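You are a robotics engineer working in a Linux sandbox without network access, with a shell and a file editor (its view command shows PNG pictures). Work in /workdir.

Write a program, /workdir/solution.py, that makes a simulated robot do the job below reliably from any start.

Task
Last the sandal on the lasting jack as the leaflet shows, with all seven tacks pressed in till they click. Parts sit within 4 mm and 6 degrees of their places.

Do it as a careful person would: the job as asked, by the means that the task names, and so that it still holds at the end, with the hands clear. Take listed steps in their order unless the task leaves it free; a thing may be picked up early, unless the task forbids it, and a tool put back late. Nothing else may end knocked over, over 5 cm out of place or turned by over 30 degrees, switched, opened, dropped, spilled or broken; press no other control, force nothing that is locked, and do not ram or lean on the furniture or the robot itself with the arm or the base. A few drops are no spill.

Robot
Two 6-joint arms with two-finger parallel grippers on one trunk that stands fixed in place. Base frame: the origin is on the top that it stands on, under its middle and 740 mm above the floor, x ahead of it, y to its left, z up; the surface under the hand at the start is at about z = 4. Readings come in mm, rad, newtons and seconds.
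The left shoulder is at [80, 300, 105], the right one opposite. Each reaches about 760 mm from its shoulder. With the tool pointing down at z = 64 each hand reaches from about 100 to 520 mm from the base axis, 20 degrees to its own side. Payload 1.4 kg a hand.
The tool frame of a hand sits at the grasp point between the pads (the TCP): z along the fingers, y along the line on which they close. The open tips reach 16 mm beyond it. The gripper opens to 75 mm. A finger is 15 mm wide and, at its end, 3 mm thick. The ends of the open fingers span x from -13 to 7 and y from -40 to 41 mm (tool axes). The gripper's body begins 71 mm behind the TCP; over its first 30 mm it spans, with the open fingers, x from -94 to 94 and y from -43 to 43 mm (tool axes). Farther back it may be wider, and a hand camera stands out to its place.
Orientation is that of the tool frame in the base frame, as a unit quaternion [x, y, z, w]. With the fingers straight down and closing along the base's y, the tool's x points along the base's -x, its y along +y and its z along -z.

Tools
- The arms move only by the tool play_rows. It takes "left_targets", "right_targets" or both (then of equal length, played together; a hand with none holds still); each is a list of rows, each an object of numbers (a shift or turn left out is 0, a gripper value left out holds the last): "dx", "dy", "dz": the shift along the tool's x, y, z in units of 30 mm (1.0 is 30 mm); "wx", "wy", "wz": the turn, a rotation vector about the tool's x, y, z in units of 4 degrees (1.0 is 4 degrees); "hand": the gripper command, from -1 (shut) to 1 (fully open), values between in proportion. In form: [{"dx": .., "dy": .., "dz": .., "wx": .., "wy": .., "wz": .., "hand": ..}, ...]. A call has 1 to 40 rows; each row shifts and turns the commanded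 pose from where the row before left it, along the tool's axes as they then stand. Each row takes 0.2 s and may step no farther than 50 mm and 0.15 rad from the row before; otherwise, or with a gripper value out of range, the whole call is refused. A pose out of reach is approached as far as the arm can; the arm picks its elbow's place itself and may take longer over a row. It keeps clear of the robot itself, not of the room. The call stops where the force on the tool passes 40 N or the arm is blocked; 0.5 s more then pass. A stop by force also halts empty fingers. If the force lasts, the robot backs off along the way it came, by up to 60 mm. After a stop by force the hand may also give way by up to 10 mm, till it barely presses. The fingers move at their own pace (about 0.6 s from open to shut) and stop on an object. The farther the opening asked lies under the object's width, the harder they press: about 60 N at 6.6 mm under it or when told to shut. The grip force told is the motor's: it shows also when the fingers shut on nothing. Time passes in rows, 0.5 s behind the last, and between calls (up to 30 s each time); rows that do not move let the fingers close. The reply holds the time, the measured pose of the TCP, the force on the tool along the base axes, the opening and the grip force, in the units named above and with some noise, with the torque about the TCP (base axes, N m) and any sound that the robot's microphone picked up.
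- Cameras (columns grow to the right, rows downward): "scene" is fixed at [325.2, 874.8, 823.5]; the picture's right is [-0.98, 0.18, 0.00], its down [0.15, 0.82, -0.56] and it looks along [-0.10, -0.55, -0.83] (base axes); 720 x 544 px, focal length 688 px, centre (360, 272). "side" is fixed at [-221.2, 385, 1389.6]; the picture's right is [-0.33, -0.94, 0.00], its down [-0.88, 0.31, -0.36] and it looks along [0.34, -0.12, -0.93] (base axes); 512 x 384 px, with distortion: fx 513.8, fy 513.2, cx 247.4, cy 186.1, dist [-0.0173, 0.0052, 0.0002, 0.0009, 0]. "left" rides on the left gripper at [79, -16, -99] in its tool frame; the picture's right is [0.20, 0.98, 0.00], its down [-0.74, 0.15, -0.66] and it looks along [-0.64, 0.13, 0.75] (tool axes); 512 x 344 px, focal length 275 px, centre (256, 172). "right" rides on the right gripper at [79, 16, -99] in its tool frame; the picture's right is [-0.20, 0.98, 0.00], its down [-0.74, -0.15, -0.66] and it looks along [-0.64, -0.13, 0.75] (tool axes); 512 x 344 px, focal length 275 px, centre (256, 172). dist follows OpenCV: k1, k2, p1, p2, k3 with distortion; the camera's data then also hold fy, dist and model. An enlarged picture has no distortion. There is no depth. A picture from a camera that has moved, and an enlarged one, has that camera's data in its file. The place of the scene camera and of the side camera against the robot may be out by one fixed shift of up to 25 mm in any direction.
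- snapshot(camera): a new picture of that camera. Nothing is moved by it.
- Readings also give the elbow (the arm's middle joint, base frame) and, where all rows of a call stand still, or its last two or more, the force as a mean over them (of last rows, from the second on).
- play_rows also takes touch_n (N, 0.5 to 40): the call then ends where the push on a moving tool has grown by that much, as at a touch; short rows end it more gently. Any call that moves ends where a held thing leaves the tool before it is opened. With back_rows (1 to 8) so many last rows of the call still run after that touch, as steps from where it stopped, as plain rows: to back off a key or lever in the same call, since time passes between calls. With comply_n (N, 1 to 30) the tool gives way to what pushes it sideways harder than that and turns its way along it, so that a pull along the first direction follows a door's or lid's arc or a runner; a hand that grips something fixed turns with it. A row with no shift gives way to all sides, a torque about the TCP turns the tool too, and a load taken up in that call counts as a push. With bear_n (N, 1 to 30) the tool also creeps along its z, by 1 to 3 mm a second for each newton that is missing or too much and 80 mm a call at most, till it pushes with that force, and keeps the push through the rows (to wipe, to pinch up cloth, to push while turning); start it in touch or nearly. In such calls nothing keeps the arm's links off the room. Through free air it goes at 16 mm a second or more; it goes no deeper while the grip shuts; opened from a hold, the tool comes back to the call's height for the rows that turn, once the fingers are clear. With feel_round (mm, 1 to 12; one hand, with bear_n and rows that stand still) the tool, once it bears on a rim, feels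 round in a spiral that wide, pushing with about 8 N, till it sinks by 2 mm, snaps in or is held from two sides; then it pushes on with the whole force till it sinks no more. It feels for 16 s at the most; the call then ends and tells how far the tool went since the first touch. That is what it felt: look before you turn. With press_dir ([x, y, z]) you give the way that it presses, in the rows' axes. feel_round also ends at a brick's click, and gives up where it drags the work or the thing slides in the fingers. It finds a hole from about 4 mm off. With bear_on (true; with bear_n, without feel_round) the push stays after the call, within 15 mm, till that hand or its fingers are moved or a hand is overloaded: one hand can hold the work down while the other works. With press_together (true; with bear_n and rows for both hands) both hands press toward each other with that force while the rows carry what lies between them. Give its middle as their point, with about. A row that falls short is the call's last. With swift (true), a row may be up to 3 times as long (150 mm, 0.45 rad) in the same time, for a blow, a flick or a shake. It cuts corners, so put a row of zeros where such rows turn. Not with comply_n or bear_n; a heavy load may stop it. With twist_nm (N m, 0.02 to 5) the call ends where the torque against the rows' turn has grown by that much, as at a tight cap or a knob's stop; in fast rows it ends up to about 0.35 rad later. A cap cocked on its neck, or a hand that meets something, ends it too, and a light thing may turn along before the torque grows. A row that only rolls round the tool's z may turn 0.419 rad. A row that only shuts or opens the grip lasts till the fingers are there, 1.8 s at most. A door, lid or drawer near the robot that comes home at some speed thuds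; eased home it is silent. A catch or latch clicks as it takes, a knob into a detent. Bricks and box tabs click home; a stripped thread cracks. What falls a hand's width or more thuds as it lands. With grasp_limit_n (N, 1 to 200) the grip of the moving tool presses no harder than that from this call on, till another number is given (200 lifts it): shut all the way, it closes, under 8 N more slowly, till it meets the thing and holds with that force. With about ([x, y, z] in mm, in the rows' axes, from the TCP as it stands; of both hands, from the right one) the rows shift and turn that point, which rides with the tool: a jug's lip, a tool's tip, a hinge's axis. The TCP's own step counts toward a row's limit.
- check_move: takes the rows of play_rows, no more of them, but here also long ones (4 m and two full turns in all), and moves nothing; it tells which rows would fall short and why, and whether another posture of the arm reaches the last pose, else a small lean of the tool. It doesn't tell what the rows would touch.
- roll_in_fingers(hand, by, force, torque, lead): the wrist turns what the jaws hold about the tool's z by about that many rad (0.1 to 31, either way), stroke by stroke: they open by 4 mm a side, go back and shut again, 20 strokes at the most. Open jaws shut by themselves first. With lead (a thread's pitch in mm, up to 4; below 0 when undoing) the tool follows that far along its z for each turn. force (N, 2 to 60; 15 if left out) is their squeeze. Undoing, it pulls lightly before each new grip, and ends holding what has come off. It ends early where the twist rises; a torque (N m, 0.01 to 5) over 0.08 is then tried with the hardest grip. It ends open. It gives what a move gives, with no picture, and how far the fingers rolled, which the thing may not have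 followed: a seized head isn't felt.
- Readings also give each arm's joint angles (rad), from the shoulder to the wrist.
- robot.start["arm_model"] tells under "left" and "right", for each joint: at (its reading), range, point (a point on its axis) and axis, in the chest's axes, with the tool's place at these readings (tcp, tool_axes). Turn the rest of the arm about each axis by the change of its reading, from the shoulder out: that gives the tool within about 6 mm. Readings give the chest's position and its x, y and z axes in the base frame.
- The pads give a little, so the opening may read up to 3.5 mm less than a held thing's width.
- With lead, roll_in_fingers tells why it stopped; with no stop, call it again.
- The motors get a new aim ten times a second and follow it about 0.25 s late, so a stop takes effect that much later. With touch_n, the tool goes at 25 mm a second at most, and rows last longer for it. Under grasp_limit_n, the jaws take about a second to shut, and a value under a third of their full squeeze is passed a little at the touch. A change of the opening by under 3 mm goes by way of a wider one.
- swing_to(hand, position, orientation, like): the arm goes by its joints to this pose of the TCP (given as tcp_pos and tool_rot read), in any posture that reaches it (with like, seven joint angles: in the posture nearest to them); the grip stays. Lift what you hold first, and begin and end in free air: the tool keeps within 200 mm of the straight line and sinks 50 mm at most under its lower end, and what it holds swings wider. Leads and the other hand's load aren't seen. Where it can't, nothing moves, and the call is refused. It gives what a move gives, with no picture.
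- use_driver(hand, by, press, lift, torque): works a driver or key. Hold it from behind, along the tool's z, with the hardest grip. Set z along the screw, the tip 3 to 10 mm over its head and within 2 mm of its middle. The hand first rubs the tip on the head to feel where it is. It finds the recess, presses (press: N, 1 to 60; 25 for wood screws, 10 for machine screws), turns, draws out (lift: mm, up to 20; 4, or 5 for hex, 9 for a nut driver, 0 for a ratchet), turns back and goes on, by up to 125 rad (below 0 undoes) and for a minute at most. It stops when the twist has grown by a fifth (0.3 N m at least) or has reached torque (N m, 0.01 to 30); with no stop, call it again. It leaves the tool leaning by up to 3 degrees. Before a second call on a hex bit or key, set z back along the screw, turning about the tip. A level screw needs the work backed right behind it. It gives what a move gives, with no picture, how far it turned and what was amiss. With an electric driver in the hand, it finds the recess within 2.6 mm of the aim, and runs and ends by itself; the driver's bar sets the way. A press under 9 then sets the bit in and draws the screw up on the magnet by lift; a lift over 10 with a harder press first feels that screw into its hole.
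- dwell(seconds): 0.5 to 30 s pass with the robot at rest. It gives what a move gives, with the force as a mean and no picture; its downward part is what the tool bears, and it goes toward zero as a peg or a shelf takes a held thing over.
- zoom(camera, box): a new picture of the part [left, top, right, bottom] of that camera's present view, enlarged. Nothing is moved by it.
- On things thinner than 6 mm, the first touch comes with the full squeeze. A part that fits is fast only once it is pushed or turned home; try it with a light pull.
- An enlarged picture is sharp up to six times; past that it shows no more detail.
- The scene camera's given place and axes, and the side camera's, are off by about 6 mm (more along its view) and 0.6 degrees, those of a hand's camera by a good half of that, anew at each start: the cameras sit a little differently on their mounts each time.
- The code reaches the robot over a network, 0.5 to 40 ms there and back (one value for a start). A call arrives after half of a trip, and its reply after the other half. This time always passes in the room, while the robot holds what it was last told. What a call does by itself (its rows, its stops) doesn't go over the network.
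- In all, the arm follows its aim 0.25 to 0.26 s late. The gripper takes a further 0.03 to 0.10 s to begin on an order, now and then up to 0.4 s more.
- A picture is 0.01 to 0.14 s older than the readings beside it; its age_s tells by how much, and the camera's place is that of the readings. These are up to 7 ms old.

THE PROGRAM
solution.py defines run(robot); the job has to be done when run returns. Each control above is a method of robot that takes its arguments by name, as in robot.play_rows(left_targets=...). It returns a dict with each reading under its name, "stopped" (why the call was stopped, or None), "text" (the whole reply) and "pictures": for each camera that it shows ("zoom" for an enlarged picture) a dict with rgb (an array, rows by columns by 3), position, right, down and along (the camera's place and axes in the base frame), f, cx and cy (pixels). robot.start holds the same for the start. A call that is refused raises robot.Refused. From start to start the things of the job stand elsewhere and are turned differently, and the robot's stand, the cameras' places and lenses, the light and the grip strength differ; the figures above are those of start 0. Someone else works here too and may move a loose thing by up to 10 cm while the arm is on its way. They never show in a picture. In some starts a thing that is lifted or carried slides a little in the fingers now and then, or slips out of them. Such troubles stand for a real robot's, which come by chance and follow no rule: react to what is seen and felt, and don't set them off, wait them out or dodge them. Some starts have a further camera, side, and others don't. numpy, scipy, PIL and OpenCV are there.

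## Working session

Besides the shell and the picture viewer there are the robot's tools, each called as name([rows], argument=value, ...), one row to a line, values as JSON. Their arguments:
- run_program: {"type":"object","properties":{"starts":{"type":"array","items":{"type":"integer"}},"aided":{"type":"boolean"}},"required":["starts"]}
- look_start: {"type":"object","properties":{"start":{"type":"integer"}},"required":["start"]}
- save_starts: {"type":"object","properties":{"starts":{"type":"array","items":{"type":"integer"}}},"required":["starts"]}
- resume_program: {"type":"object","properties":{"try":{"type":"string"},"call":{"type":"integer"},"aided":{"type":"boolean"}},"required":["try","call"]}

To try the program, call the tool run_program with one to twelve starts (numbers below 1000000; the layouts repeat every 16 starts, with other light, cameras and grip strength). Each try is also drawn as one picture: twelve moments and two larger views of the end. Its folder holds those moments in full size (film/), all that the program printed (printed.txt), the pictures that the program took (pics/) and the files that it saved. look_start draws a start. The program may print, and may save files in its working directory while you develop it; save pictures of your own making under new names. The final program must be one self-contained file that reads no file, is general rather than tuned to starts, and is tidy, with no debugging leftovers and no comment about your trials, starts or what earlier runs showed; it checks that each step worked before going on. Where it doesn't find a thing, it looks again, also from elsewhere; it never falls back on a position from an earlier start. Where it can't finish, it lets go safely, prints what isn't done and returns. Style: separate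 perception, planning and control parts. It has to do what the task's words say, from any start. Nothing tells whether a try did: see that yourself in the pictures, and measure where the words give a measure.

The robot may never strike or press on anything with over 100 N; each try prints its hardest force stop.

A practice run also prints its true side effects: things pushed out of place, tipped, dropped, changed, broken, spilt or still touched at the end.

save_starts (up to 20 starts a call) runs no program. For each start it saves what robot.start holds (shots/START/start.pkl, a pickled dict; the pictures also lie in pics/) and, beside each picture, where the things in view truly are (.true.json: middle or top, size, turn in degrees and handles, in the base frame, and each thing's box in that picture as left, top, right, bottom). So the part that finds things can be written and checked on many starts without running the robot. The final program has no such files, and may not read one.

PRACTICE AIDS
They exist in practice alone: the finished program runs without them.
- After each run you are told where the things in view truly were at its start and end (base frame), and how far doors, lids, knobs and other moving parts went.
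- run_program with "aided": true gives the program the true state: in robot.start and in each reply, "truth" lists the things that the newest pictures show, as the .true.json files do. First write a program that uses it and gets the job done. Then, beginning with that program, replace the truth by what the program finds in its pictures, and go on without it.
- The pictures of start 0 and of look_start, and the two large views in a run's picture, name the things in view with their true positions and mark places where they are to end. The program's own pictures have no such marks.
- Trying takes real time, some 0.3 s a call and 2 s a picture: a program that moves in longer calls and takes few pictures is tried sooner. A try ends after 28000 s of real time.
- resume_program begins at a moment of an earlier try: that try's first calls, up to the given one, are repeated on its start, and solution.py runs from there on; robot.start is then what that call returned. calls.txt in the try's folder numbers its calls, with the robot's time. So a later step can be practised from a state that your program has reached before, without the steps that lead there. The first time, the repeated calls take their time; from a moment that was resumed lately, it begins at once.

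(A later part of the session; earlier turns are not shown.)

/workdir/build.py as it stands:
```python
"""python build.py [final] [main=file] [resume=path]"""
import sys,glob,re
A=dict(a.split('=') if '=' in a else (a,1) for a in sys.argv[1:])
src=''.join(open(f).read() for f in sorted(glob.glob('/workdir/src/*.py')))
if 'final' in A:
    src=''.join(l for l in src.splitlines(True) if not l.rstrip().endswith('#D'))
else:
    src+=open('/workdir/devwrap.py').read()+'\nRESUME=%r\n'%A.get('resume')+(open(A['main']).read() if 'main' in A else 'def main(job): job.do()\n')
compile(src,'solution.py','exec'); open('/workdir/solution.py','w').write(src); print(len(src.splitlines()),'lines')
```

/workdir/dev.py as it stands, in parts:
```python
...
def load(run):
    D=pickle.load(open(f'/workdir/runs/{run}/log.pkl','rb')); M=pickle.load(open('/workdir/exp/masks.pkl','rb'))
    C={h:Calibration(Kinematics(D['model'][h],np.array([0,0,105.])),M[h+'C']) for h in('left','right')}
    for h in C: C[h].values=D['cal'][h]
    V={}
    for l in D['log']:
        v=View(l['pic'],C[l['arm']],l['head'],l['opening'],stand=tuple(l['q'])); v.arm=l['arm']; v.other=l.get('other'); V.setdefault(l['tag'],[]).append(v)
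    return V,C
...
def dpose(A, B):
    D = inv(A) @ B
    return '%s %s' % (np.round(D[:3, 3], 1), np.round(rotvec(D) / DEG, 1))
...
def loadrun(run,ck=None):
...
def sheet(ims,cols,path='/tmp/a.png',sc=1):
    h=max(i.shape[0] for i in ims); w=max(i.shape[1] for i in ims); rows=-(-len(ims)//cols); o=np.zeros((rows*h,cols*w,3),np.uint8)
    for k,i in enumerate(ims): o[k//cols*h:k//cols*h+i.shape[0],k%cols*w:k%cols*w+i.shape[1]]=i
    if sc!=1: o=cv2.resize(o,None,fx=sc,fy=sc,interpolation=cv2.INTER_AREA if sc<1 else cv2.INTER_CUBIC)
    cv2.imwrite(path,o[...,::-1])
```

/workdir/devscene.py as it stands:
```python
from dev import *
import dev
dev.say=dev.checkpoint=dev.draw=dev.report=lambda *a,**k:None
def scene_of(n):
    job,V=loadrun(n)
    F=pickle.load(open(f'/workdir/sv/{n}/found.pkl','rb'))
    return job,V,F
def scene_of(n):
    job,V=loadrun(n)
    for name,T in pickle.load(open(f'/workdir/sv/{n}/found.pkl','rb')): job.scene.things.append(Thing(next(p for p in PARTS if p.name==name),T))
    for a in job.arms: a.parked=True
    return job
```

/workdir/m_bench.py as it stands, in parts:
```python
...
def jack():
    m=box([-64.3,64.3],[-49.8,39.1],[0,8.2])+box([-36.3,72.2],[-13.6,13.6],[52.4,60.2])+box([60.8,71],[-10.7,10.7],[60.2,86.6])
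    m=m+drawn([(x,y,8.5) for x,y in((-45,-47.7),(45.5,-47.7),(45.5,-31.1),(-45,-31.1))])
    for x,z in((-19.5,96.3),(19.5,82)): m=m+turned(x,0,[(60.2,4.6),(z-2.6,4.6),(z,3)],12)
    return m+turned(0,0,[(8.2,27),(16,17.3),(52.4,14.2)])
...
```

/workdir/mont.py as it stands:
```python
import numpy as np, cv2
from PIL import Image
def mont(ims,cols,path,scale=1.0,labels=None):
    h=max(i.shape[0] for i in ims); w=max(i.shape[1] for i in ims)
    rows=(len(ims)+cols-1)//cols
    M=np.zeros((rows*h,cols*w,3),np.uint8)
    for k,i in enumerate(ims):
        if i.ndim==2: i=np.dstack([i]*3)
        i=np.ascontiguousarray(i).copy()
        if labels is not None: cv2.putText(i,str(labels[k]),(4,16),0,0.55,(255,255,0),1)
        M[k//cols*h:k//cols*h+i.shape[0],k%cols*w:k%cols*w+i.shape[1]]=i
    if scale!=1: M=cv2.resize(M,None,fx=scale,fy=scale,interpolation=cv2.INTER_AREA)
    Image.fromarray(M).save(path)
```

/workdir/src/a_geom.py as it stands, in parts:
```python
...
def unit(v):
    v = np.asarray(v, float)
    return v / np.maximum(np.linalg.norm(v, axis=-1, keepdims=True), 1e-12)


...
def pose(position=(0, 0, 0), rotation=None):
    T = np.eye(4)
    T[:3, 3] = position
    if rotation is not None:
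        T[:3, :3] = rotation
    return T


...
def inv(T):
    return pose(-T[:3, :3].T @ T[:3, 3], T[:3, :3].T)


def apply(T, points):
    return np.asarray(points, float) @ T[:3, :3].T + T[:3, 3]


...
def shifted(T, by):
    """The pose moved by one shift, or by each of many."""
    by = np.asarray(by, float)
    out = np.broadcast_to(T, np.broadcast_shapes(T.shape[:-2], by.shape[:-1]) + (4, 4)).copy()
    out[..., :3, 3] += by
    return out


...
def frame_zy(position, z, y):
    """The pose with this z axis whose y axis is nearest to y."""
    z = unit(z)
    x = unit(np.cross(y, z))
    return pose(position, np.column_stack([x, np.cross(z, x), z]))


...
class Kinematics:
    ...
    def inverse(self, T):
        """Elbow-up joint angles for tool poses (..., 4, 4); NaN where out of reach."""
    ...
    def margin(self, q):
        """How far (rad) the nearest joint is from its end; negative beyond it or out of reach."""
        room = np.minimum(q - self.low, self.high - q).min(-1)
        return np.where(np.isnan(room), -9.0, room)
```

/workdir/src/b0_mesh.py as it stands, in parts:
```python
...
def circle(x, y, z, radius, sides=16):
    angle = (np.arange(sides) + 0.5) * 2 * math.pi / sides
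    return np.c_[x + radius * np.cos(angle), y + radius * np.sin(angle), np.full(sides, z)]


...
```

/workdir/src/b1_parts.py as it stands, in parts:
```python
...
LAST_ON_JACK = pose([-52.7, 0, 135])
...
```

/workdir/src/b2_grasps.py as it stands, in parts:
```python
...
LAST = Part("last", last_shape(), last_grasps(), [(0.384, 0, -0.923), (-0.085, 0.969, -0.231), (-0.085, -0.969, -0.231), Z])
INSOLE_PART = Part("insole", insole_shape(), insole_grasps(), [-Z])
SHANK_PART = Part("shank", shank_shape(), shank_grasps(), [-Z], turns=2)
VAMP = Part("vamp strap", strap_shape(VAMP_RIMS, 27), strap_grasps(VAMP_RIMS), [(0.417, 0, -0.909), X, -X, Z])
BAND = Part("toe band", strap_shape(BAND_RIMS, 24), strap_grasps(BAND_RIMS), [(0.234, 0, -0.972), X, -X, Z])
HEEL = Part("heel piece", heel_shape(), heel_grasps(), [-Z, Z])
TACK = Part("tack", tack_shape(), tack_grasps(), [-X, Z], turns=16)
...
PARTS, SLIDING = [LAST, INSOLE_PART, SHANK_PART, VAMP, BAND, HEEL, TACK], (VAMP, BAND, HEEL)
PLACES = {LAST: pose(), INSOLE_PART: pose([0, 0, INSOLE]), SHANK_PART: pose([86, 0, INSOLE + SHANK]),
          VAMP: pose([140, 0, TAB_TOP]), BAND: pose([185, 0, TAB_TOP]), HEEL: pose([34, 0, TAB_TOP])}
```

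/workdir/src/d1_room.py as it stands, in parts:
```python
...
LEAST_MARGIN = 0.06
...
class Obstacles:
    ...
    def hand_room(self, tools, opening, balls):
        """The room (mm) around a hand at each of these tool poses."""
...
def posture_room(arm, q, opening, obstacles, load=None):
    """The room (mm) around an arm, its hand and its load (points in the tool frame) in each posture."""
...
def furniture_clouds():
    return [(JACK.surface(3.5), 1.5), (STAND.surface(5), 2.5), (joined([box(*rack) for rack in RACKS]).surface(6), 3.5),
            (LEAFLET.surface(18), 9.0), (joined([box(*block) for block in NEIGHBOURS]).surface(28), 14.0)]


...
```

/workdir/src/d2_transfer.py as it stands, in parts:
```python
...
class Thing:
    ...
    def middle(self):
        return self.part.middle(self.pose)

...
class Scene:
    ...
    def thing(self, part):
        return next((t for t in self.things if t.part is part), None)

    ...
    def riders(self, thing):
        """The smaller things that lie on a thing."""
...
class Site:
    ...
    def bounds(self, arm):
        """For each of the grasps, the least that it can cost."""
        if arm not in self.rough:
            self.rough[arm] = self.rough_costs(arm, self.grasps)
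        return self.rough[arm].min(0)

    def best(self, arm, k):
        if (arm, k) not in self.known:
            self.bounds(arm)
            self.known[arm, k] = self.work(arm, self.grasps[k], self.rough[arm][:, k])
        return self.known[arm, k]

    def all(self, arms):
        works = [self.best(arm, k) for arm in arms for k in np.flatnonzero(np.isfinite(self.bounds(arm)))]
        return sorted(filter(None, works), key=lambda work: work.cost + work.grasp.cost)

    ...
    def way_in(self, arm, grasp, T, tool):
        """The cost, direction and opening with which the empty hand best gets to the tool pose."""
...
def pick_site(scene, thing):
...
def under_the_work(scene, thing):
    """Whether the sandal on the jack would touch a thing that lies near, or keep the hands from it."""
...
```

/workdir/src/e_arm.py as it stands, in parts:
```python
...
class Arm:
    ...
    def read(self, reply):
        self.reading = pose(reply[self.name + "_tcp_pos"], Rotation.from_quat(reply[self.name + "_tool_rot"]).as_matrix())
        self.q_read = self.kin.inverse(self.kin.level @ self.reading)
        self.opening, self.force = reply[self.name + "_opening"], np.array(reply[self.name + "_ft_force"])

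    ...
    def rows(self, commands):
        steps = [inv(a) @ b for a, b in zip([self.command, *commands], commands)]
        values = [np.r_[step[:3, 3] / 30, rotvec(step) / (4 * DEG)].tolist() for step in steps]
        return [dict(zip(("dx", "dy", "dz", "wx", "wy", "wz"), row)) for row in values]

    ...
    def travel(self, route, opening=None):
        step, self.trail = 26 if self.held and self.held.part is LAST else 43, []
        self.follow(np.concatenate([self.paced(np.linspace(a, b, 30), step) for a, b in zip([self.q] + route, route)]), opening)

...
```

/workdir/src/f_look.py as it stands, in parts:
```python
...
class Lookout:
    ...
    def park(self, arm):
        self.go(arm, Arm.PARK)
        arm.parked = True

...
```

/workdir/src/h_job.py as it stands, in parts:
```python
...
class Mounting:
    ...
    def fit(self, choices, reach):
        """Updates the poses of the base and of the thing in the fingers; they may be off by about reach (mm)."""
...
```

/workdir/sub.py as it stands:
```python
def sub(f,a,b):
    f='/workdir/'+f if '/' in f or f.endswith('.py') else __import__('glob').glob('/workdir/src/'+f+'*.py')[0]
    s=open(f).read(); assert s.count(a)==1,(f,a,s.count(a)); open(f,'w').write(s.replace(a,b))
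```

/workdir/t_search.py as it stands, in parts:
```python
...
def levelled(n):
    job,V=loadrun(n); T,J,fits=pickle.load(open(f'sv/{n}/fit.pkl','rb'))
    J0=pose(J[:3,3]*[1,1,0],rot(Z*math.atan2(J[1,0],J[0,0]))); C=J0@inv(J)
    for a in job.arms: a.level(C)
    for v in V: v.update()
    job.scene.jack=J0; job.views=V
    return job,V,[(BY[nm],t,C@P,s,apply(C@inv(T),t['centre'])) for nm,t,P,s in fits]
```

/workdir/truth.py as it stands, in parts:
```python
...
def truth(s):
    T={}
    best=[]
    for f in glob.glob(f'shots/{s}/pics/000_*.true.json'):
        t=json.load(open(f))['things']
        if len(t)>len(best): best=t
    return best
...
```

```bash
cd /workdir && grep -l "found.pkl" *.py exp/*.py; python - <<'E'
import pickle
F=pickle.load(open('/workdir/sv/3/found.pkl','rb')); print([f[0] for f in F])
f=pickle.load(open('/workdir/sv/3/fit.pkl','rb')); print(str(f)[:600])
E
sed -n 1,40p $(grep -l "found.pkl" *.py | grep -v devscene | head -1) | cut -c1-200
```

```text
devscene.py
t_a.py
['last', 'insole', 'heel piece', 'toe band', 'vamp strap', 'shank', 'tack', 'tack', 'tack', 'tack', 'tack', 'tack', 'tack']
(array([[ 9.99958935e-01, -6.67239396e-03, -6.13255099e-03,
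        -4.36313662e+00],
       [ 6.69712287e-03,  9.99969491e-01,  4.02074998e-03,
        -2.74571208e+00],
       [ 6.10553587e-03, -4.06165531e-03,  9.99973112e-01,
         1.21365850e+00],
       [ 0.00000000e+00,  0.00000000e+00,  0.00000000e+00,
         1.00000000e+00]]), array([[-8.43253643e-03,  9.99934201e-01,  7.77729275e-03,
         2.83278409e+02],
       [-9.99963781e-01, -8.42330985e-03, -1.21834316e-03,
         3.28476631e+01],
       [-1.15275245e-03, -7.78728479e-03,  9.99969014e-01,
        -1.22028318e+00],
  
from t_search import *
import dev
if len(sys.argv)>2: dev.say=lambda *a:0
for n in map(int,sys.argv[1:]):
    job,V,F=levelled(n); t0=time.time()
    for a in job.arms: a.calibration.bench_hue=bench_hue([v for v in V if v.calibration is a.calibration])
    j=find_jack(V); line=f'{n} jack {j.merit:.2f} {gap(j.pose,job.scene.jack)[0]:.0f} t{time.time()-t0:.0f}|'; known=[]
    for part in (LAST,INSOLE_PART,HEEL,BAND,VAMP,SHANK_PART,TACK):
        fits=job.scene.find(part,V,7 if part is TACK else 1); line+=' '+part.name[:4]
        for f in fits:
            d,t=min([(np.linalg.norm(part.middle(f.pose)-c),t) for p,t,_,_,c in F if p is part]+[(999,dict(tilt=0))],key=lambda x:x[0]); 
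            tilt=math.degrees(math.acos(f.pose[2,2])); ok=d<4.5 and min(abs(tilt-t['tilt']),abs(180-tilt-t['tilt']))<(12 if part is TACK else 6)
            line+=' %d'%(100*f.merit)+('' if ok else f"(!{d:.0f},{tilt:.0f}/{t['tilt']})")
            if f.merit>0.6: known.append((part,f.pose)); job.scene.things.append(Thing(part,f.pose))
    print(line,f't{time.time()-t0:.0f}',flush=True); pickle.dump([(p.name,T) for p,T in known],open(f'sv/{n}/found.pkl','wb'))
```

```bash
cd /workdir && sed -n '/^def levelled/,/^def /p' t_search.py | cut -c1-220; python - <<'E'
s=open('/workdir/devscene.py').read()
s=s.replace("    job,V=loadrun(n)\n    for name","    job,V,_=levelled(n)\n    for name").replace("import dev\n","import dev\nfrom t_search import levelled\n")
open('/workdir/devscene.py','w').write(s)
E
timeout 570 python - <<'E'
from devscene import *
for n in range(16):
    job=scene_of(n); s=job.scene; t0=time.process_time()
    U=[(t.part.name,apply(inv(s.jack),t.middle).round().tolist()) for t in s.things if t.part is not LAST and under_the_work(s,t)]
    R=[(t.part.name,[r.part.name for r in s.riders(t)]) for t in s.things if s.riders(t)]
    print(n,len(s.things),U,R,round(time.process_time()-t0,1),flush=True)
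E
```

```text
def levelled(n):
    job,V=loadrun(n); T,J,fits=pickle.load(open(f'sv/{n}/fit.pkl','rb'))
    J0=pose(J[:3,3]*[1,1,0],rot(Z*math.atan2(J[1,0],J[0,0]))); C=J0@inv(J)
    for a in job.arms: a.level(C)
    for v in V: v.update()
    job.scene.jack=J0; job.views=V
    return job,V,[(BY[nm],t,C@P,s,apply(C@inv(T),t['centre'])) for nm,t,P,s in fits]
0 8 [('toe band', [199.0, -62.0, 15.0])] [] 0.7
1 12 [('shank', [214.0, 28.0, -1.0]), ('tack', [156.0, -53.0, 5.0])] [] 0.5
2 11 [('tack', [131.0, -68.0, 5.0])] [] 0.5
3 13 [('tack', [114.0, 5.0, 5.0]), ('tack', [0.0, 87.0, 7.0])] [] 0.3
4 12 [('tack', [138.0, 3.0, 4.0]), ('tack', [123.0, -32.0, 13.0]), ('tack', [42.0, 52.0, 13.0]), ('tack', [121.0, 65.0, 3.0]), ('tack', [43.0, -36.0, 20.0])] [] 1.4
5 12 [('tack', [127.0, -31.0, 4.0])] [] 0.3
6 13 [('shank', [50.0, 54.0, -1.0]), ('tack', [-80.0, 70.0, 5.0])] [] 0.6
7 13 [('heel piece', [6.0, -106.0, 16.0]), ('tack', [-22.0, 100.0, 4.0])] [('insole', ['vamp strap'])] 0.5
8 13 [('vamp strap', [154.0, 38.0, 16.0]), ('shank', [108.0, 165.0, 11.0]), ('tack', [16.0, -87.0, 4.0]), ('tack', [-1.0, 82.0, 4.0]), ('tack', [109.0, -85.0, 6.0])] [] 0.6
9 12 [('tack', [49.0, -184.0, 5.0]), ('tack', [49.0, -184.0, 6.0])] [] 0.6
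10 13 [('tack', [167.0, -6.0, 5.0]), ('tack', [113.0, 42.0, 6.0]), ('tack', [100.0, 13.0, 8.0])] [] 0.5
11 13 [('vamp strap', [108.0, 81.0, 18.0]), ('tack', [108.0, -43.0, 5.0])] [('insole', ['vamp strap'])] 0.8
12 13 [('tack', [-98.0, 37.0, 6.0]), ('tack', [139.0, -24.0, 5.0])] [] 0.3
13 11 [('tack', [-6.0, 80.0, 3.0])] [('insole', ['shank'])] 0.3
14 13 [('tack', [49.0, -129.0, 3.0])] [] 0.4
15 12 [('shank', [188.0, 116.0, 14.0]), ('tack', [-95.0, 9.0, 6.0]), ('tack', [190.0, 3.0, 4.0]), ('tack', [41.0, 90.0, 5.0])] [('insole', ['shank'])] 0.3
```

```bash
cd /workdir && python - <<'E'
from sub import sub
sub('d2_','''    site = pick_site(later, thing)
    works = (site.best(arm, k) for arm in scene.arms for k in np.argsort(site.bounds(arm)) if np.isfinite(site.bounds(arm)[k]))
    return not any(work and work.cost < 3 for work in works)
''','''    now, then = (pick_site(state, thing).least_cost(scene.arms) for state in (scene, later))
    return then > max(now + 1.5, 3)
''')
sub('d2_','''    def work(self, arm, grasp, rough=None):''','''    def least_cost(self, arms):
        least = np.inf
        for bound, a, k in sorted((bound + self.grasps[k].cost, a, k) for a, arm in enumerate(arms) for k, bound in enumerate(self.bounds(arm))):
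            work = bound < least and self.best(arms[a], k)
            least = min(least, work.cost + work.grasp.cost) if work else least
        return least

    def work(self, arm, grasp, rough=None):''')
E
timeout 570 python - <<'E'
from devscene import *
for n in range(16):
    job=scene_of(n); s=job.scene; t0=time.process_time()
    U=[(t.part.name[:4],apply(inv(s.jack),t.middle).round().astype(int).tolist()) for t in s.things if t.part is not LAST and under_the_work(s,t)]
    C=[(t.part.name[:4],apply(inv(s.jack),t.middle).round().astype(int).tolist(),round(c,1)) for t in s.things for c in [pick_site(s,t).least_cost(s.arms)] if c>3]
    print(n,U,'HARD',C,round(time.process_time()-t0,1),flush=True)
    if n in (3,10,14) and s.thing(SHANK_PART): print('   ',dpose(s.thing(INSOLE_PART).pose,s.thing(SHANK_PART).pose) if 0 else (inv(s.thing(INSOLE_PART).pose)@s.thing(SHANK_PART).pose)[:3,2:].T.round(2).tolist())
E
```

```text
0 [('toe ', [199, -62, 15])] HARD [('shan', [178, 209, -2], inf), ('tack', [-57, 84, 4], inf), ('tack', [-47, 230, 5], inf), ('tack', [-47, 230, 5], inf)] 1.1
1 [('tack', [156, -53, 5])] HARD [('vamp', [365, 48, 19], inf), ('shan', [214, 28, -1], inf), ('tack', [-246, -3, 8], np.float64(6.8))] 2.0
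2 [('tack', [131, -68, 5])] HARD [('shan', [195, 220, -2], inf)] 1.5
3 [('tack', [114, 5, 5]), ('tack', [0, 87, 7])] HARD [('shan', [223, 161, 15], inf)] 1.2
    [[-0.11, -0.16, -0.98], [161.05, 27.21, -4.98]]
4 [('tack', [138, 3, 4]), ('tack', [123, -32, 13]), ('tack', [121, 65, 3]), ('tack', [43, -36, 20])] HARD [('tack', [42, 52, 13], inf)] 2.8
5 [] HARD [('last', [42, 65, 27], np.float64(4.1)), ('heel', [-103, -213, 16], inf), ('tack', [-180, 108, 7], inf), ('tack', [127, -31, 4], inf), ('tack', [-255, 219, 4], np.float64(7.4)), ('tack', [27, 177, 6], inf), ('tack', [-242, 200, 11], np.float64(6.0))] 1.5
6 [('shan', [50, 54, -1]), ('tack', [-80, 70, 5])] HARD [('tack', [112, -193, 5], np.float64(9.1)), ('tack', [3, 214, 6], inf)] 3.4
7 [('heel', [6, -106, 16])] HARD [('last', [157, 178, 26], inf), ('inso', [175, 124, 12], inf), ('tack', [-72, 171, 4], inf), ('tack', [-22, 100, 4], inf), ('tack', [-213, 133, 7], inf), ('tack', [-235, -140, 6], inf)] 3.3
8 [('vamp', [154, 38, 16]), ('tack', [16, -87, 4]), ('tack', [-1, 82, 4]), ('tack', [109, -85, 6])] HARD [('shan', [108, 165, 11], inf)] 1.7
9 [] HARD [('shan', [-110, 228, 46], inf), ('tack', [49, -184, 5], np.float64(6.5)), ('tack', [49, -184, 6], np.float64(6.1)), ('tack', [-70, 217, 6], inf)] 3.1
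10 [('tack', [167, -6, 5]), ('tack', [113, 42, 6])] HARD [('shan', [296, 136, 11], inf), ('tack', [167, -6, 5], np.float64(8.6)), ('tack', [100, 13, 8], inf), ('tack', [-46, 238, 5], np.float64(7.9)), ('tack', [-46, 238, 5], np.float64(7.8))] 1.4
    [[-0.27, 0.0, -0.96], [233.99, 2.11, -5.08]]
11 [('vamp', [108, 81, 18]), ('tack', [108, -43, 5])] HARD [('shan', [-130, 110, 12], inf), ('tack', [207, 34, 4], np.float64(3.1)), ('tack', [-114, 233, 6], inf)] 1.6
12 [('tack', [-98, 37, 6]), ('tack', [139, -24, 5])] HARD [('last', [-155, 257, 28], np.float64(4.0)), ('tack', [-152, 106, 17], inf)] 1.8
13 [('tack', [-6, 80, 3])] HARD [('tack', [-6, 80, 3], np.float64(7.9)), ('tack', [-101, -168, 5], inf), ('tack', [-101, -168, 5], inf)] 0.6
14 [('tack', [49, -129, 3])] HARD [('shan', [281, 333, 87], inf)] 1.7
    [[0.88, -0.42, 0.23], [219.35, 205.37, 50.63]]
15 [('tack', [-95, 9, 6]), ('tack', [190, 3, 4]), ('tack', [41, 90, 5])] HARD [('toe ', [358, 148, 13], inf), ('shan', [188, 116, 14], inf)] 1.0
```

```bash
cd /workdir && cat > devscene.py <<'E'
from dev import *
import dev
from t_search import levelled
dev.say=dev.checkpoint=dev.draw=dev.report=lambda *a,**k:None
def scene_of(n):
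    job,V,F=levelled(n)
    for p,t,T,sup,c in F:
        if p in PARTS: job.scene.things.append(Thing(p,T)); job.scene.things[-1].truth=t; job.scene.things[-1].sup=sup; job.scene.things[-1].c=c
    for a in job.arms: a.parked=True
    return job
E
timeout 570 python - <<'E'
from devscene import *
for n in range(16):
    job=scene_of(n); s=job.scene; t0=time.process_time()
    C=[(t.part.name[:4],apply(inv(s.jack),t.middle).round().astype(int).tolist(),int(math.degrees(math.acos(t.pose[2,2]))),int(t.truth['tilt']),round(float(c),1)) for t in s.things for c in [pick_site(s,t).least_cost(s.arms)] if c>3]
    print(n,len(s.things),C,[(t.part.name,[r.part.name for r in s.riders(t)]) for t in s.things if s.riders(t)],flush=True)
E
```

```text
0 9 [('tack', [125, -105, 4], 81, 90, 9.1)] []
1 12 [('vamp', [365, 48, 19], 23, 24, inf), ('tack', [-95, 60, 6], 97, 90, inf), ('tack', [-72, 222, 8], 111, 90, inf)] []
2 13 [('tack', [-134, 230, 11], 103, 90, inf)] []
3 13 [] []
4 12 [('tack', [50, 51, 8], 109, 90, inf)] []
5 13 [('last', [42, 64, 27], 69, 69, 4.1), ('heel', [-104, -214, 16], 1, 0, inf), ('tack', [-189, 70, 9], 115, 90, inf), ('tack', [28, 178, 7], 97, 90, inf), ('tack', [-180, 107, 7], 92, 90, inf), ('tack', [127, -31, 4], 81, 90, inf)] []
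6 13 [('tack', [3, 214, 6], 88, 90, inf), ('tack', [111, -193, 6], 90, 90, inf), ('tack', [-246, 182, 12], 91, 90, inf)] []
7 13 [('last', [158, 179, 26], 54, 53, inf), ('inso', [175, 122, 13], 3, 0, inf), ('shan', [170, 163, 4], 25, 28, inf), ('tack', [-72, 171, 4], 84, 90, inf), ('tack', [-244, -141, -3], 89, 90, inf), ('tack', [-213, 132, 8], 93, 90, inf)] []
8 13 [('shan', [109, 167, 4], 19, 28, inf)] []
9 10 [('shan', [203, 95, -2], 2, 0, 7.5)] []
10 13 [('tack', [-118, 184, 9], 86, 90, inf), ('tack', [167, -6, 6], 84, 90, 8.6), ('tack', [100, 13, 6], 93, 90, inf)] [('insole', ['shank'])]
11 13 [('tack', [-17, 167, 6], 92, 90, inf)] []
12 13 [('last', [-155, 257, 28], 75, 76, 4.1), ('tack', [-152, 106, 17], 178, 180, inf), ('tack', [-280, -75, 5], 95, 90, 3.0)] []
13 12 [('tack', [-102, -168, 2], 86, 90, inf), ('tack', [-208, 25, 5], 68, 90, inf)] [('insole', ['shank'])]
14 13 [('shan', [253, 159, 14], 4, 0, 7.0), ('tack', [80, -191, 1], 81, 90, inf)] []
15 13 [('toe ', [358, 149, 13], 13, 13, inf), ('heel', [-265, -121, 16], 1, 0, inf), ('tack', [41, 91, 4], 78, 90, inf)] [('insole', ['shank'])]
```

```bash
cd /workdir && cat >> devscene.py <<'E'
def why(s,t):
    site=pick_site(s,t); out=collections.Counter()
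    for arm in s.arms:
        site.bounds(arm); R=site.rough[arm]
        for w,k in zip(*np.nonzero(np.isfinite(R))):
            g=site.grasps[k]; way=site.ways[w]; tools=shifted(way@g.pose,-2.5*g.touching*way[:,:3,:3]@g.approach); q=arm.kin.inverse(tools)
            if arm.margin(q).min()<=LEAST_MARGIN: out['reach']+=1; continue
            hr=site.hard.hand_room(tools,g.width,arm.balls).min(); pr=posture_room(arm,q,g.width,site.hard).min()
            if hr<=0: out['hand']+=1
            elif pr<=0: out['links']+=1
            else: out['wayin' if not site.way_in(arm,g,way[-1],tools[-1]) else 'ok']+=1
    return dict(out)
def plan_map(s,marks=(),sc=0.8):
    im=np.full((int(700*sc),int(1100*sc),3),255,np.uint8)
    def put(P,c):
        u=((650-P[:,1])*sc).astype(int); v=((640-P[:,0])*sc).astype(int); k=(u>=0)&(u<im.shape[1])&(v>=0)&(v<im.shape[0]); im[v[k],u[k]]=c
    for P,_ in s.robot+[(apply(s.jack,p),0) for p,_ in furniture_clouds()]: put(P[P[:,2]<110],(170,170,170))
    col={LAST:(0,120,0),INSOLE_PART:(200,150,50),SHANK_PART:(0,0,255),VAMP:(255,0,255),BAND:(0,160,160),HEEL:(180,180,0),TACK:(255,0,0)}
    for t in s.things: put(t.cloud,col[t.part])
    for t in marks: cv2.circle(im,(int((650-t.middle[1])*sc),int((640-t.middle[0])*sc)),16,(0,0,0),1)
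    return im
E
timeout 570 python - <<'E'
from devscene import *
ims=[]
for n in (1,2,4,5,6,7,8,10,11,12,13,14,15):
    job=scene_of(n); s=job.scene; M=[]
    for t in s.things:
        if pick_site(s,t).least_cost(s.arms)>20: print(n,t.part.name[:4],t.middle.round(),'true',t.c.round(),why(s,t)); M.append(t)
    ims.append(cv2.putText(plan_map(s,M,0.5),str(n),(5,30),0,1,(0,0,0),2))
sheet(ims[:12],3)
E
```

```text
1 vamp [ 280. -285.   19.] true [ 279. -284.   19.] {'hand': 22}
1 tack [294. 175.   6.] true [295. 176.   6.] {'hand': 13, 'wayin': 1}
1 tack [456. 151.   8.] true [455. 151.   8.] {'hand': 5}
2 tack [514. 155.  11.] true [516. 158.   6.] {'hand': 3}
4 tack [317.  84.   8.] true [317.  84.   6.] {'hand': 9, 'wayin': 6}
5 heel [ 58. 138.  16.] true [ 59. 138.  14.] {'hand': 13}
5 tack [344. 219.   9.] true [345. 218.   7.] {'hand': 13}
5 tack [448.   1.   7.] true [447.   0.   6.] {'hand': 5, 'wayin': 2}
5 tack [380. 210.   7.] true [380. 208.   7.] {'hand': 14}
5 tack [237. -95.   4.] true [238. -95.   5.] {'hand': 13}
6 tack [488.  43.   6.] true [487.  43.   5.] {'hand': 4}
6 tack [ 84. -76.   6.] true [ 85. -77.   6.] {'links': 1, 'hand': 6}
6 tack [450. 291.  12.] true [453. 288.   5.] {'wayin': 4}
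7 last [ 458. -117.   26.] true [ 458. -116.   25.] {'hand': 16, 'wayin': 13}
7 inso [ 401. -135.   13.] true [ 403. -136.   13.] {'wayin': 17, 'hand': 124}
7 shan [ 442. -129.    4.] true [ 428. -116.   14.] {}
7 tack [443. 113.   4.] true [444. 112.   5.] {'hand': 4}
7 tack [126. 276.  -3.] true [128. 265.   8.] {}
7 tack [401. 253.   8.] true [400. 254.   7.] {'hand': 4}
8 shan [443. -85.   4.] true [442. -84.  15.] {'hand': 14, 'wayin': 6}
10 tack [463. 161.   9.] true [459. 162.   6.] {'hand': 9}
10 tack [295. -60.   6.] true [294. -60.   6.] {}
11 tack [447.  37.   6.] true [446.  39.   6.] {'wayin': 3}
12 tack [381. 179.  17.] true [381. 180.  13.] {'hand': 50}
13 tack [111. 237.   2.] true [113. 235.   5.] {'hand': 2}
13 tack [302. 346.   5.] true [303. 348.   5.] {'hand': 94}
14 tack [ 93. -50.   1.] true [ 95. -50.   5.] {'hand': 9, 'wayin': 2}
15 toe  [ 436. -310.   13.] true [ 434. -309.   13.] {'hand': 18}
15 heel [140. 301.  16.] true [141. 302.  16.] {'hand': 3, 'wayin': 1}
15 tack [365.   4.   4.] true [366.   3.   5.] {'hand': 6, 'wayin': 1}
```

View /tmp/a.png

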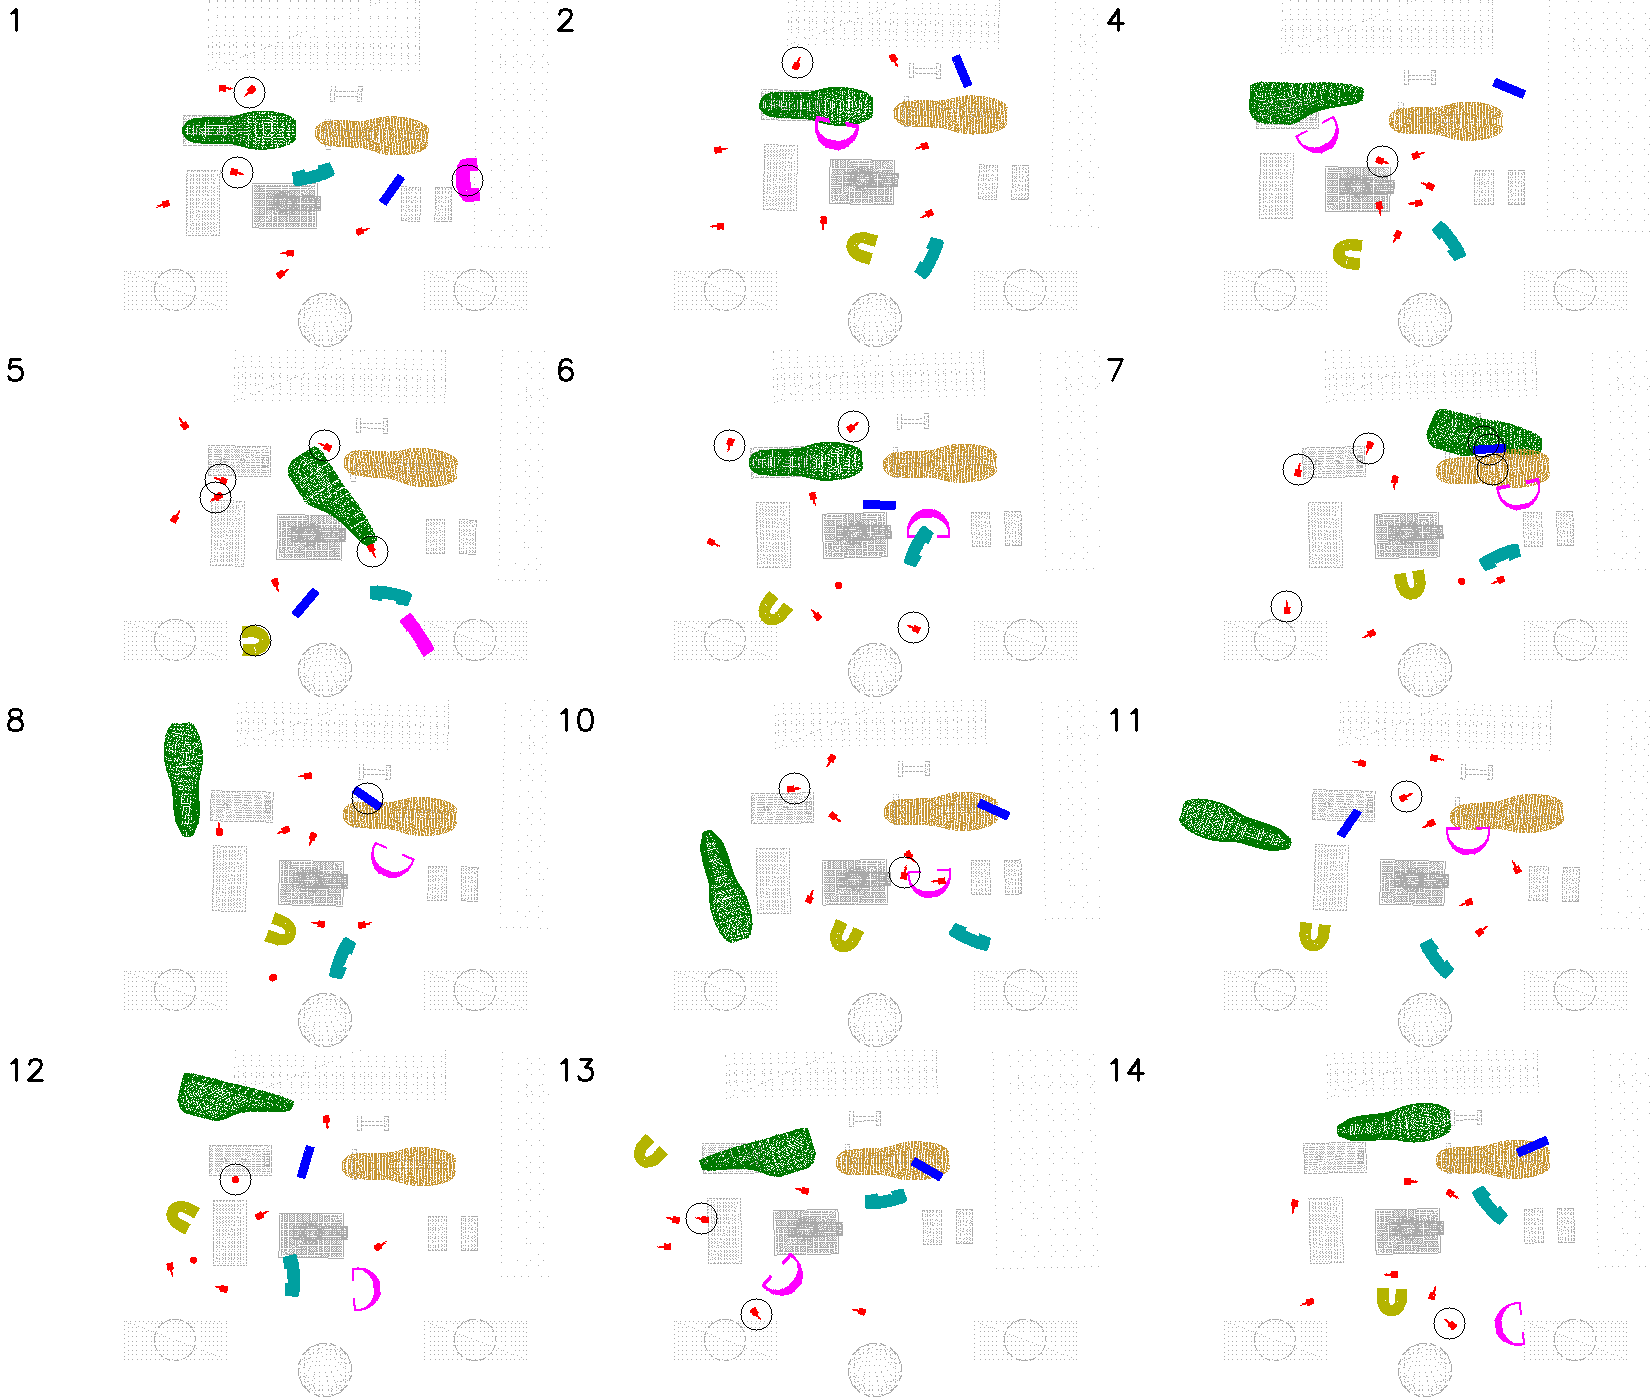

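```bash
cd /workdir && sed -n 7,25p src/d1_room.py; sed -n 62,140p src/d1_room.py; sed -n 100,126p src/b1_parts.py; python - <<'E'
from devscene import *
job=scene_of(6); print([t.truth for t in job.scene.things if t.part is TACK][:2])
E
```

```text
AMPLE = 20.0        # more room than this is not told apart
LEAST_MARGIN = 0.06


def hand_balls(side):
    """Balls (x, y, z, radius) that fill the hand behind its fingers; the camera is on this side of the tool's y."""
    slab = [(x, y, -80, 21) for x in (-76, -44, -12) for y in (-28, 0, 28)]
    camera = [(85, 16 * side, -105, 20), (58, 12 * side, -114, 10), (36, 8 * side, -121, 10), (12, 4 * side, -128, 10)]
    motor = [(-76, 0, -104, 22), (-44, 0, -122, 38), (-44, 0, -160, 40)]
    return np.array(slab + camera + motor, float)


FINGER_BALLS = np.array([(-5, 0, -4, 24), (-14, 0, -45, 40), (-64, 0, -56, 42)], float)
LINK_SHARES = np.array([        # of the shoulder, the elbow, the forearm's end, the wrist's motor and the wrist
    [0.85, 0.15, 0, 0, 0], [0.7, 0.3, 0, 0, 0], [0.55, 0.45, 0, 0, 0], [0.4, 0.6, 0, 0, 0], [0.2, 0.8, 0, 0, 0],
    [0, 1, 0, 0, 0], [0, 0.8, 0.2, 0, 0], [0, 0.6, 0.4, 0, 0], [0, 0.4, 0.6, 0, 0], [0, 0.2, 0.8, 0, 0],
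    [0, 0, 1, 0, 0], [0, 0, 0, 1.25, -0.25]])
LINK_RADII = np.array([42, 42, 42, 44, 50, 56, 60, 54, 46, 42, 44, 42], float)

def tip_height(tools, opening):
    """How high the fingers' lowest point is; what lies far behind the tips counts as a little lower."""
    up = tools[..., 2, :]
    heights = up[..., [0, 2]] @ FINGER_CORNERS[:, [0, 2]].T - 0.015 * (FINGERTIP - FINGER_CORNERS[:, 2])
    return (heights - np.abs(up[..., 1:2]) * (FINGER_CORNERS[:, 1] + np.asarray(opening)[..., None] / 2)).min(-1) + up[..., 3]


GUARDED_BALLS = np.array([(0, -20, 10, 11), (0, 20, 10, 11), (-60, 0, -45, 35), (0, 0, -85, 47), (80, 0, -85, 16),
                          (-80, -40, -80, 16), (-80, 40, -80, 16), (-44, 0, -130, 32)], float)


def guarded_room(kin, q):
    """About how far (mm) a hand is from where the robot holds it off the arm's own foot and upper arm."""
    def off_rod(a, b):
        share = np.clip(((balls - a) * (b - a)).sum(-1) / ((b - a) ** 2).sum(-1), 0, 1)
        return np.linalg.norm(balls - a - share[..., None] * (b - a), axis=-1)

    joints, _, tools = kin.joint_lines(q)
    balls, foot = carried(tools, GUARDED_BALLS[:, :3]), kin.base * [1, 1, 0]
    rooms = [off_rod(foot, foot + 105 * Z) - 57, off_rod(foot - 68 * Y, foot + 68 * Y) - 59,
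             off_rod(joints[..., 1:2, :], joints[..., 2:3, :]) - 27]
    return (np.min(rooms, 0) - GUARDED_BALLS[:, 3]).min(-1)


def link_balls(arm, q):
    joints, _, tools = arm.kin.joint_lines(q)
    wrist = carried(tools, arm.kin.wrist_in_tool[None])
    return LINK_SHARES @ np.concatenate([joints[..., 1:5, :], wrist], -2), tools, wrist[..., 0, :]


def posture_room(arm, q, opening, obstacles, load=None):
    """The room (mm) around an arm, its hand and its load (points in the tool frame) in each posture."""
    links, tools, wrist = link_balls(arm, q)
    outer = np.r_[arm.balls[:13], FINGER_BALLS + [0, 0, 0, opening / 4]]
    rooms = [obstacles.hand_room(tools, opening, arm.balls),
             obstacles.ball_room(links[:, 3:], LINK_RADII[3:] + 6).min(1),
             np.linalg.norm((wrist - arm.kin.base)[:, :2], axis=1) - 60]
    if load is not None:
        rooms.append(obstacles.ball_room(carried(tools, load), 2.0).min(1))
        outer = np.r_[outer, np.c_[load[::6], np.full(len(load[::6]), 12)]]
    apart = np.linalg.norm(carried(tools, outer[:, :3])[:, :, None] - links[:, None, :11], axis=3)
    rooms.append((apart - outer[:, 3:] - LINK_RADII[:11]).min((1, 2)) + 6)
    return np.min(rooms, 0)


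@functools.lru_cache(16)
def finger_cloud(opening):
    return fingers(opening).surface(4)


def ball_cloud(centres, radii):
    index = np.arange(70) + 0.5
    height, angle = 1 - index / 35, index * 2.39996
    sphere = np.c_[np.sqrt(1 - height ** 2)[:, None] * np.c_[np.cos(angle), np.sin(angle)], height]
    return (centres[:, None] + radii[:, None, None] * sphere).reshape(-1, 3)


def hand_clouds(arm, tool, opening):
    return [(apply(tool, finger_cloud(2 * round(opening / 2))), 4.5),
            (ball_cloud(apply(tool, arm.balls[:, :3]), arm.balls[:, 3]), 7.0)]


def arm_clouds(arm, q, opening):
    links, tool, _ = link_balls(arm, q)
    return hand_clouds(arm, tool, opening) + [(ball_cloud(links, LINK_RADII), 12.0)]


@functools.lru_cache(1)
def furniture_clouds():
    return [(JACK.surface(3.5), 1.5), (STAND.surface(5), 2.5), (joined([box(*rack) for rack in RACKS]).surface(6), 3.5),
            (LEAFLET.surface(18), 9.0), (joined([box(*block) for block in NEIGHBOURS]).surface(28), 14.0)]


def robot_shape(arms):
    """The arms' feet and the trunk."""
    feet = [box([x - 38, x + 38], [y - 102, y + 102], [0, 4]) + turned(x, y, [(0, 42), (130, 42)])
            for x, y, _ in (arm.kin.base for arm in arms)]
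    return joined(feet + [turned(0, 0, [(0, 54), (90, 54), (120, 26)] + [(z, 26) for z in range(200, 760, 110)])])

JACK = joined([box([-64.3, 64.3], [-49.8, 39.1], [0, 8.2]), box([-36.3, 72.2], [-13.6, 13.6], [52.4, 60.2]),
               turned(0, 0, [(8.2, 27), (16, 17.3), (52.4, 14.2)]), posts(0, 0, 60.2),
               drawn([(-45, -47.7, 8.5), (45.5, -47.7, 8.5), (45.5, -31.1, 8.5), (-45, -31.1, 8.5)])])
STAND = box([-204, -80], [115, 175], [0, 14]) + posts(-155.8, 145.3, 14)
RACKS = [([-196, -130], [-65, 65], [0, 18]),                                            # tack block
         ([91, 99], [205, 234], [0, 14]), ([99, 145], [215, 224], [0, 14]), ([145, 153], [205, 234], [0, 14]),
         ([234, 270.5], [-34, 34], [0, 36]), ([300.5, 333], [-34, 34], [0, 28]),         # strap racks
         ([81, 90], [108, 168], [0, 14]), ([90, 270], [130, 146], [0, 14])]              # insole rack
BENCH = joined([JACK, STAND] + [box(*rack) for rack in RACKS])
NEIGHBOURS = [([380, 800], [-85, 460], [40, 70]), ([430, 800], [280, 300], [0, 300]),    # the next job's kit, the wall
              ([-700, 700], [470, 480], [0, 600])]
LEAFLET = box([-154, 267], [0, 200], [-20, 312]).moved(pose([0, 275, 0], rot(X * -30.8 * DEG)))
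NEXT_TABLES = joined([box([-480, -333], [y, y + 150], [-1, 0]) for y in range(-330, 400, 150)] + [box([380, 460], [-85, 400], [0, 40])])
WORK_AREA = np.array([[-400, -290], [385, 330]])

FINGER_LOOK = np.array([        # z, the rear and front x, the inner y, the outer y at the rear and at the front
    [14.1, -1.9, 5.0, 0, 0.5, 0.5], [12.65, -5.6, 6.8, 0, 1.1, 2.3], [5.05, -12.2, 7.2, 0, 2.0, 3.4],
    [-2.0, -17.9, 7.3, 0, 3.6, 4.55], [-12.45, -25.9, 7.5, 0, 5.7, 6.15], [-22, -34.0, 7.7, 0.5, 9.3, 9.6],
    [-37, -46.8, 8.0, 1.3, 16.2, 15.5], [-47, -59.3, 8.0, 2.0, 20.6, 19.7], [-54, -84, 8.0, 2.5, 24.0, 23.7],
    [-63, -86, 8.0, 2.5, 27.0, 27.0], [-76, -86, 8.0, 2.5, 28.0, 28.0]])
FINGER_SECTIONS = np.array([    # the room that a finger takes: z, the rear and front x, the inner and outer y
    [16, -7, 6, 0, 2.2], [13.5, -9, 7.3, 0, 2.8], [5, -14.5, 7.4, 0, 3.6], [-2, -20, 7.4, 0, 4.6], [-12.5, -28, 7.5, 0, 6.2],
    [-22, -36, 7.7, 0.5, 9.6], [-37, -49, 8, 1.3, 16], [-45, -61, 8, 2, 20], [-52, -90, 8, 2.5, 24], [-63, -93, 8, 2.5, 27],
    [-76, -93, 8, 2.5, 28]])
FINGER_CORNERS = np.array([(x, y, z) for z, rear, front, inner, outer in FINGER_SECTIONS
                           for x in (rear, front) for y in (inner, outer)])
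FINGERTIP, OPEN = 16.0, 75.0
[{'name': 'lasting tack', 'centre': [491.0, 29.0, 6.0], 'size': [12.0, 12.0, 26.0], 'yaw': -154.0, 'tilt': 90, 'foot_top_z': [0.0, 12.0]}, {'name': 'lasting tack', 'centre': [175.0, 60.0, 6.0], 'size': [12.0, 12.0, 26.0], 'yaw': -174.0, 'tilt': 90, 'foot_top_z': [0.0, 12.0]}]
```

```bash
cd /workdir && cat >> devscene.py <<'E'
def ideal(n):
    job=scene_of(n); s=job.scene
    for t in s.things:
        if t.part is TACK:
            if t.truth['tilt']==90:
                a=t.pose[:3,2]*[1,1,0]; t.pose=frame_zy([0,0,0],unit(a),np.cross(Z,unit(a))); t.pose=shifted(t.pose,t.c*[1,1,0]+Z*t.truth['centre'][2]-t.middle)
            else: t.pose=shifted(t.pose,t.c*[1,1,0]+Z*t.truth['centre'][2]-t.middle)
    return job
def later_of(s,t):
    L=copy.copy(s); L.things=[u for u in s.things if u is t or u.part is TACK or list(PLACES).index(u.part)>(list(PLACES).index(t.part) if t.part is not TACK else 3)]
    for part,place in PLACES.items():
        if all(u.part is not part for u in L.things): u=Thing(part,s.jack@LAST_ON_JACK@place); u.placed=True; L.things.append(u)
    return L
E
timeout 570 python - <<'E'
from devscene import *
for n in range(16):
    job=ideal(n); s=job.scene
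    for t in s.things:
        now=pick_site(s,t).least_cost(s.arms)
        if now>4:
            L=later_of(s,t); then=pick_site(L,t).least_cost(s.arms)
            B=copy.copy(s); B.things=[t]; bare=pick_site(B,t).least_cost(s.arms)
            if then>4: print(n,t.part.name[:4],t.middle.round(),apply(inv(s.jack),t.middle).round(),'ax',t.pose[:3,2].round(1),'%.1f %.1f %.1f'%(now,then,bare),why(B,t) if bare>20 else '',flush=True)
E
```

```text
1 vamp [ 280. -285.   19.] [365.  48.  19.] ax [ 0.  -0.4  0.9] inf inf inf {'hand': 22}
4 tack [317.  84.   6.] [50. 51.  6.] ax [ 0.3  0.9 -0. ] inf inf inf {'wayin': 6, 'hand': 6}
5 last [334. -12.  27.] [42. 64. 27.] ax [ 0.5 -0.8  0.4] 4.1 4.1 4.1 
5 heel [ 58. 138.  16.] [-104. -214.   16.] ax [ 0. -0.  1.] inf inf inf {'hand': 13}
5 tack [345. 218.   6.] [-188.   71.    6.] ax [ 0.5 -0.8 -0. ] inf inf inf {'hand': 18}
5 tack [380. 208.   6.] [-179.  106.    6.] ax [-0.4 -0.9 -0. ] inf inf inf {'hand': 14}
7 last [ 458. -117.   26.] [158. 179.  26.] ax [ 0.7 -0.3  0.6] inf inf inf {'hand': 16, 'wayin': 13}
7 shan [ 442. -129.    4.] [170. 163.   4.] ax [0.4 0.1 0.9] inf inf inf {}
7 tack [444. 112.   6.] [-71. 172.   6.] ax [ 0.9 -0.4  0. ] inf inf inf {'hand': 4}
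7 tack [128. 265.   6.] [-232. -140.    6.] ax [-1. -0.  0.] inf inf inf {'hand': 1}
7 tack [400. 254.   6.] [-214.  132.    6.] ax [-1.   0.2 -0. ] inf inf inf {'hand': 4}
8 shan [443. -85.   4.] [109. 167.   4.] ax [ 0.3 -0.   0.9] inf inf inf {'hand': 14, 'wayin': 6}
10 tack [459. 162.   6.] [-119.  180.    6.] ax [-0.1  1.   0. ] inf inf inf {'hand': 31}
10 tack [ 278. -127.    6.] [167.  -6.   6.] ax [ 0. -1.  0.] 8.8 inf 0.6 
10 tack [294. -60.   6.] [100.  11.   6.] ax [-1.   0.2 -0. ] 10.7 inf 2.7 
12 last [532. 181.  28.] [-155.  257.   28.] ax [ 0.9 -0.2  0.2] 4.1 4.1 4.1 
12 tack [381. 180.  13.] [-153.  106.   13.] ax [ 0. -0. -1.] inf inf inf {'hand': 50}
13 tack [113. 235.   6.] [-100. -166.    6.] ax [0.8 0.6 0. ] inf inf inf {'hand': 2}
13 tack [303. 348.   6.] [-210.   26.    6.] ax [-0.2 -1.   0. ] inf inf inf {'hand': 42}
15 toe  [ 436. -310.   13.] [358. 149.  13.] ax [-0.1 -0.2  1. ] inf inf inf {'hand': 18}
15 heel [140. 301.  16.] [-265. -121.   16.] ax [0. 0. 1.] inf inf inf {'hand': 3, 'wayin': 1}
```

```bash
cd /workdir && cat > exp/m6.py <<'E'
def main(job):
    rng=np.random.default_rng(0); R=[]
    for arm in job.arms:
        arm.travel([arm.q - [0, 0.27, 0, 0, 0, 0]])
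    for arm in job.arms: job.park(arm)
    for arm,other in (job.arms[::-1],):
        arm.travel([np.array([0.9,0.0,1.5,1.0,1.57,0])])
        n=0
        while n<700:
            p=rng.uniform([40,130,8],[190,320,30]); 
            z=unit(np.r_[rng.normal(size=2)*0.6,-1]); T=frame_zy(p,z,unit(np.cross(z,np.r_[rng.normal(size=2),0]))); T=shifted(T,-14*z)
            q=arm.kin.inverse(T)
            if not arm.kin.margin(q)>0.1: continue
            n+=1
            txt=job.robot.check_move(**{arm.name+'_targets':arm.rows([shifted(T,120*Z),T])})['text']
            R.append((arm.name,T,q,txt))
    pickle.dump((R,[a.q_read for a in job.arms]),open('cm.pkl','wb'))
E
python build.py main=exp/m6.py
```

```text
3153 lines
```

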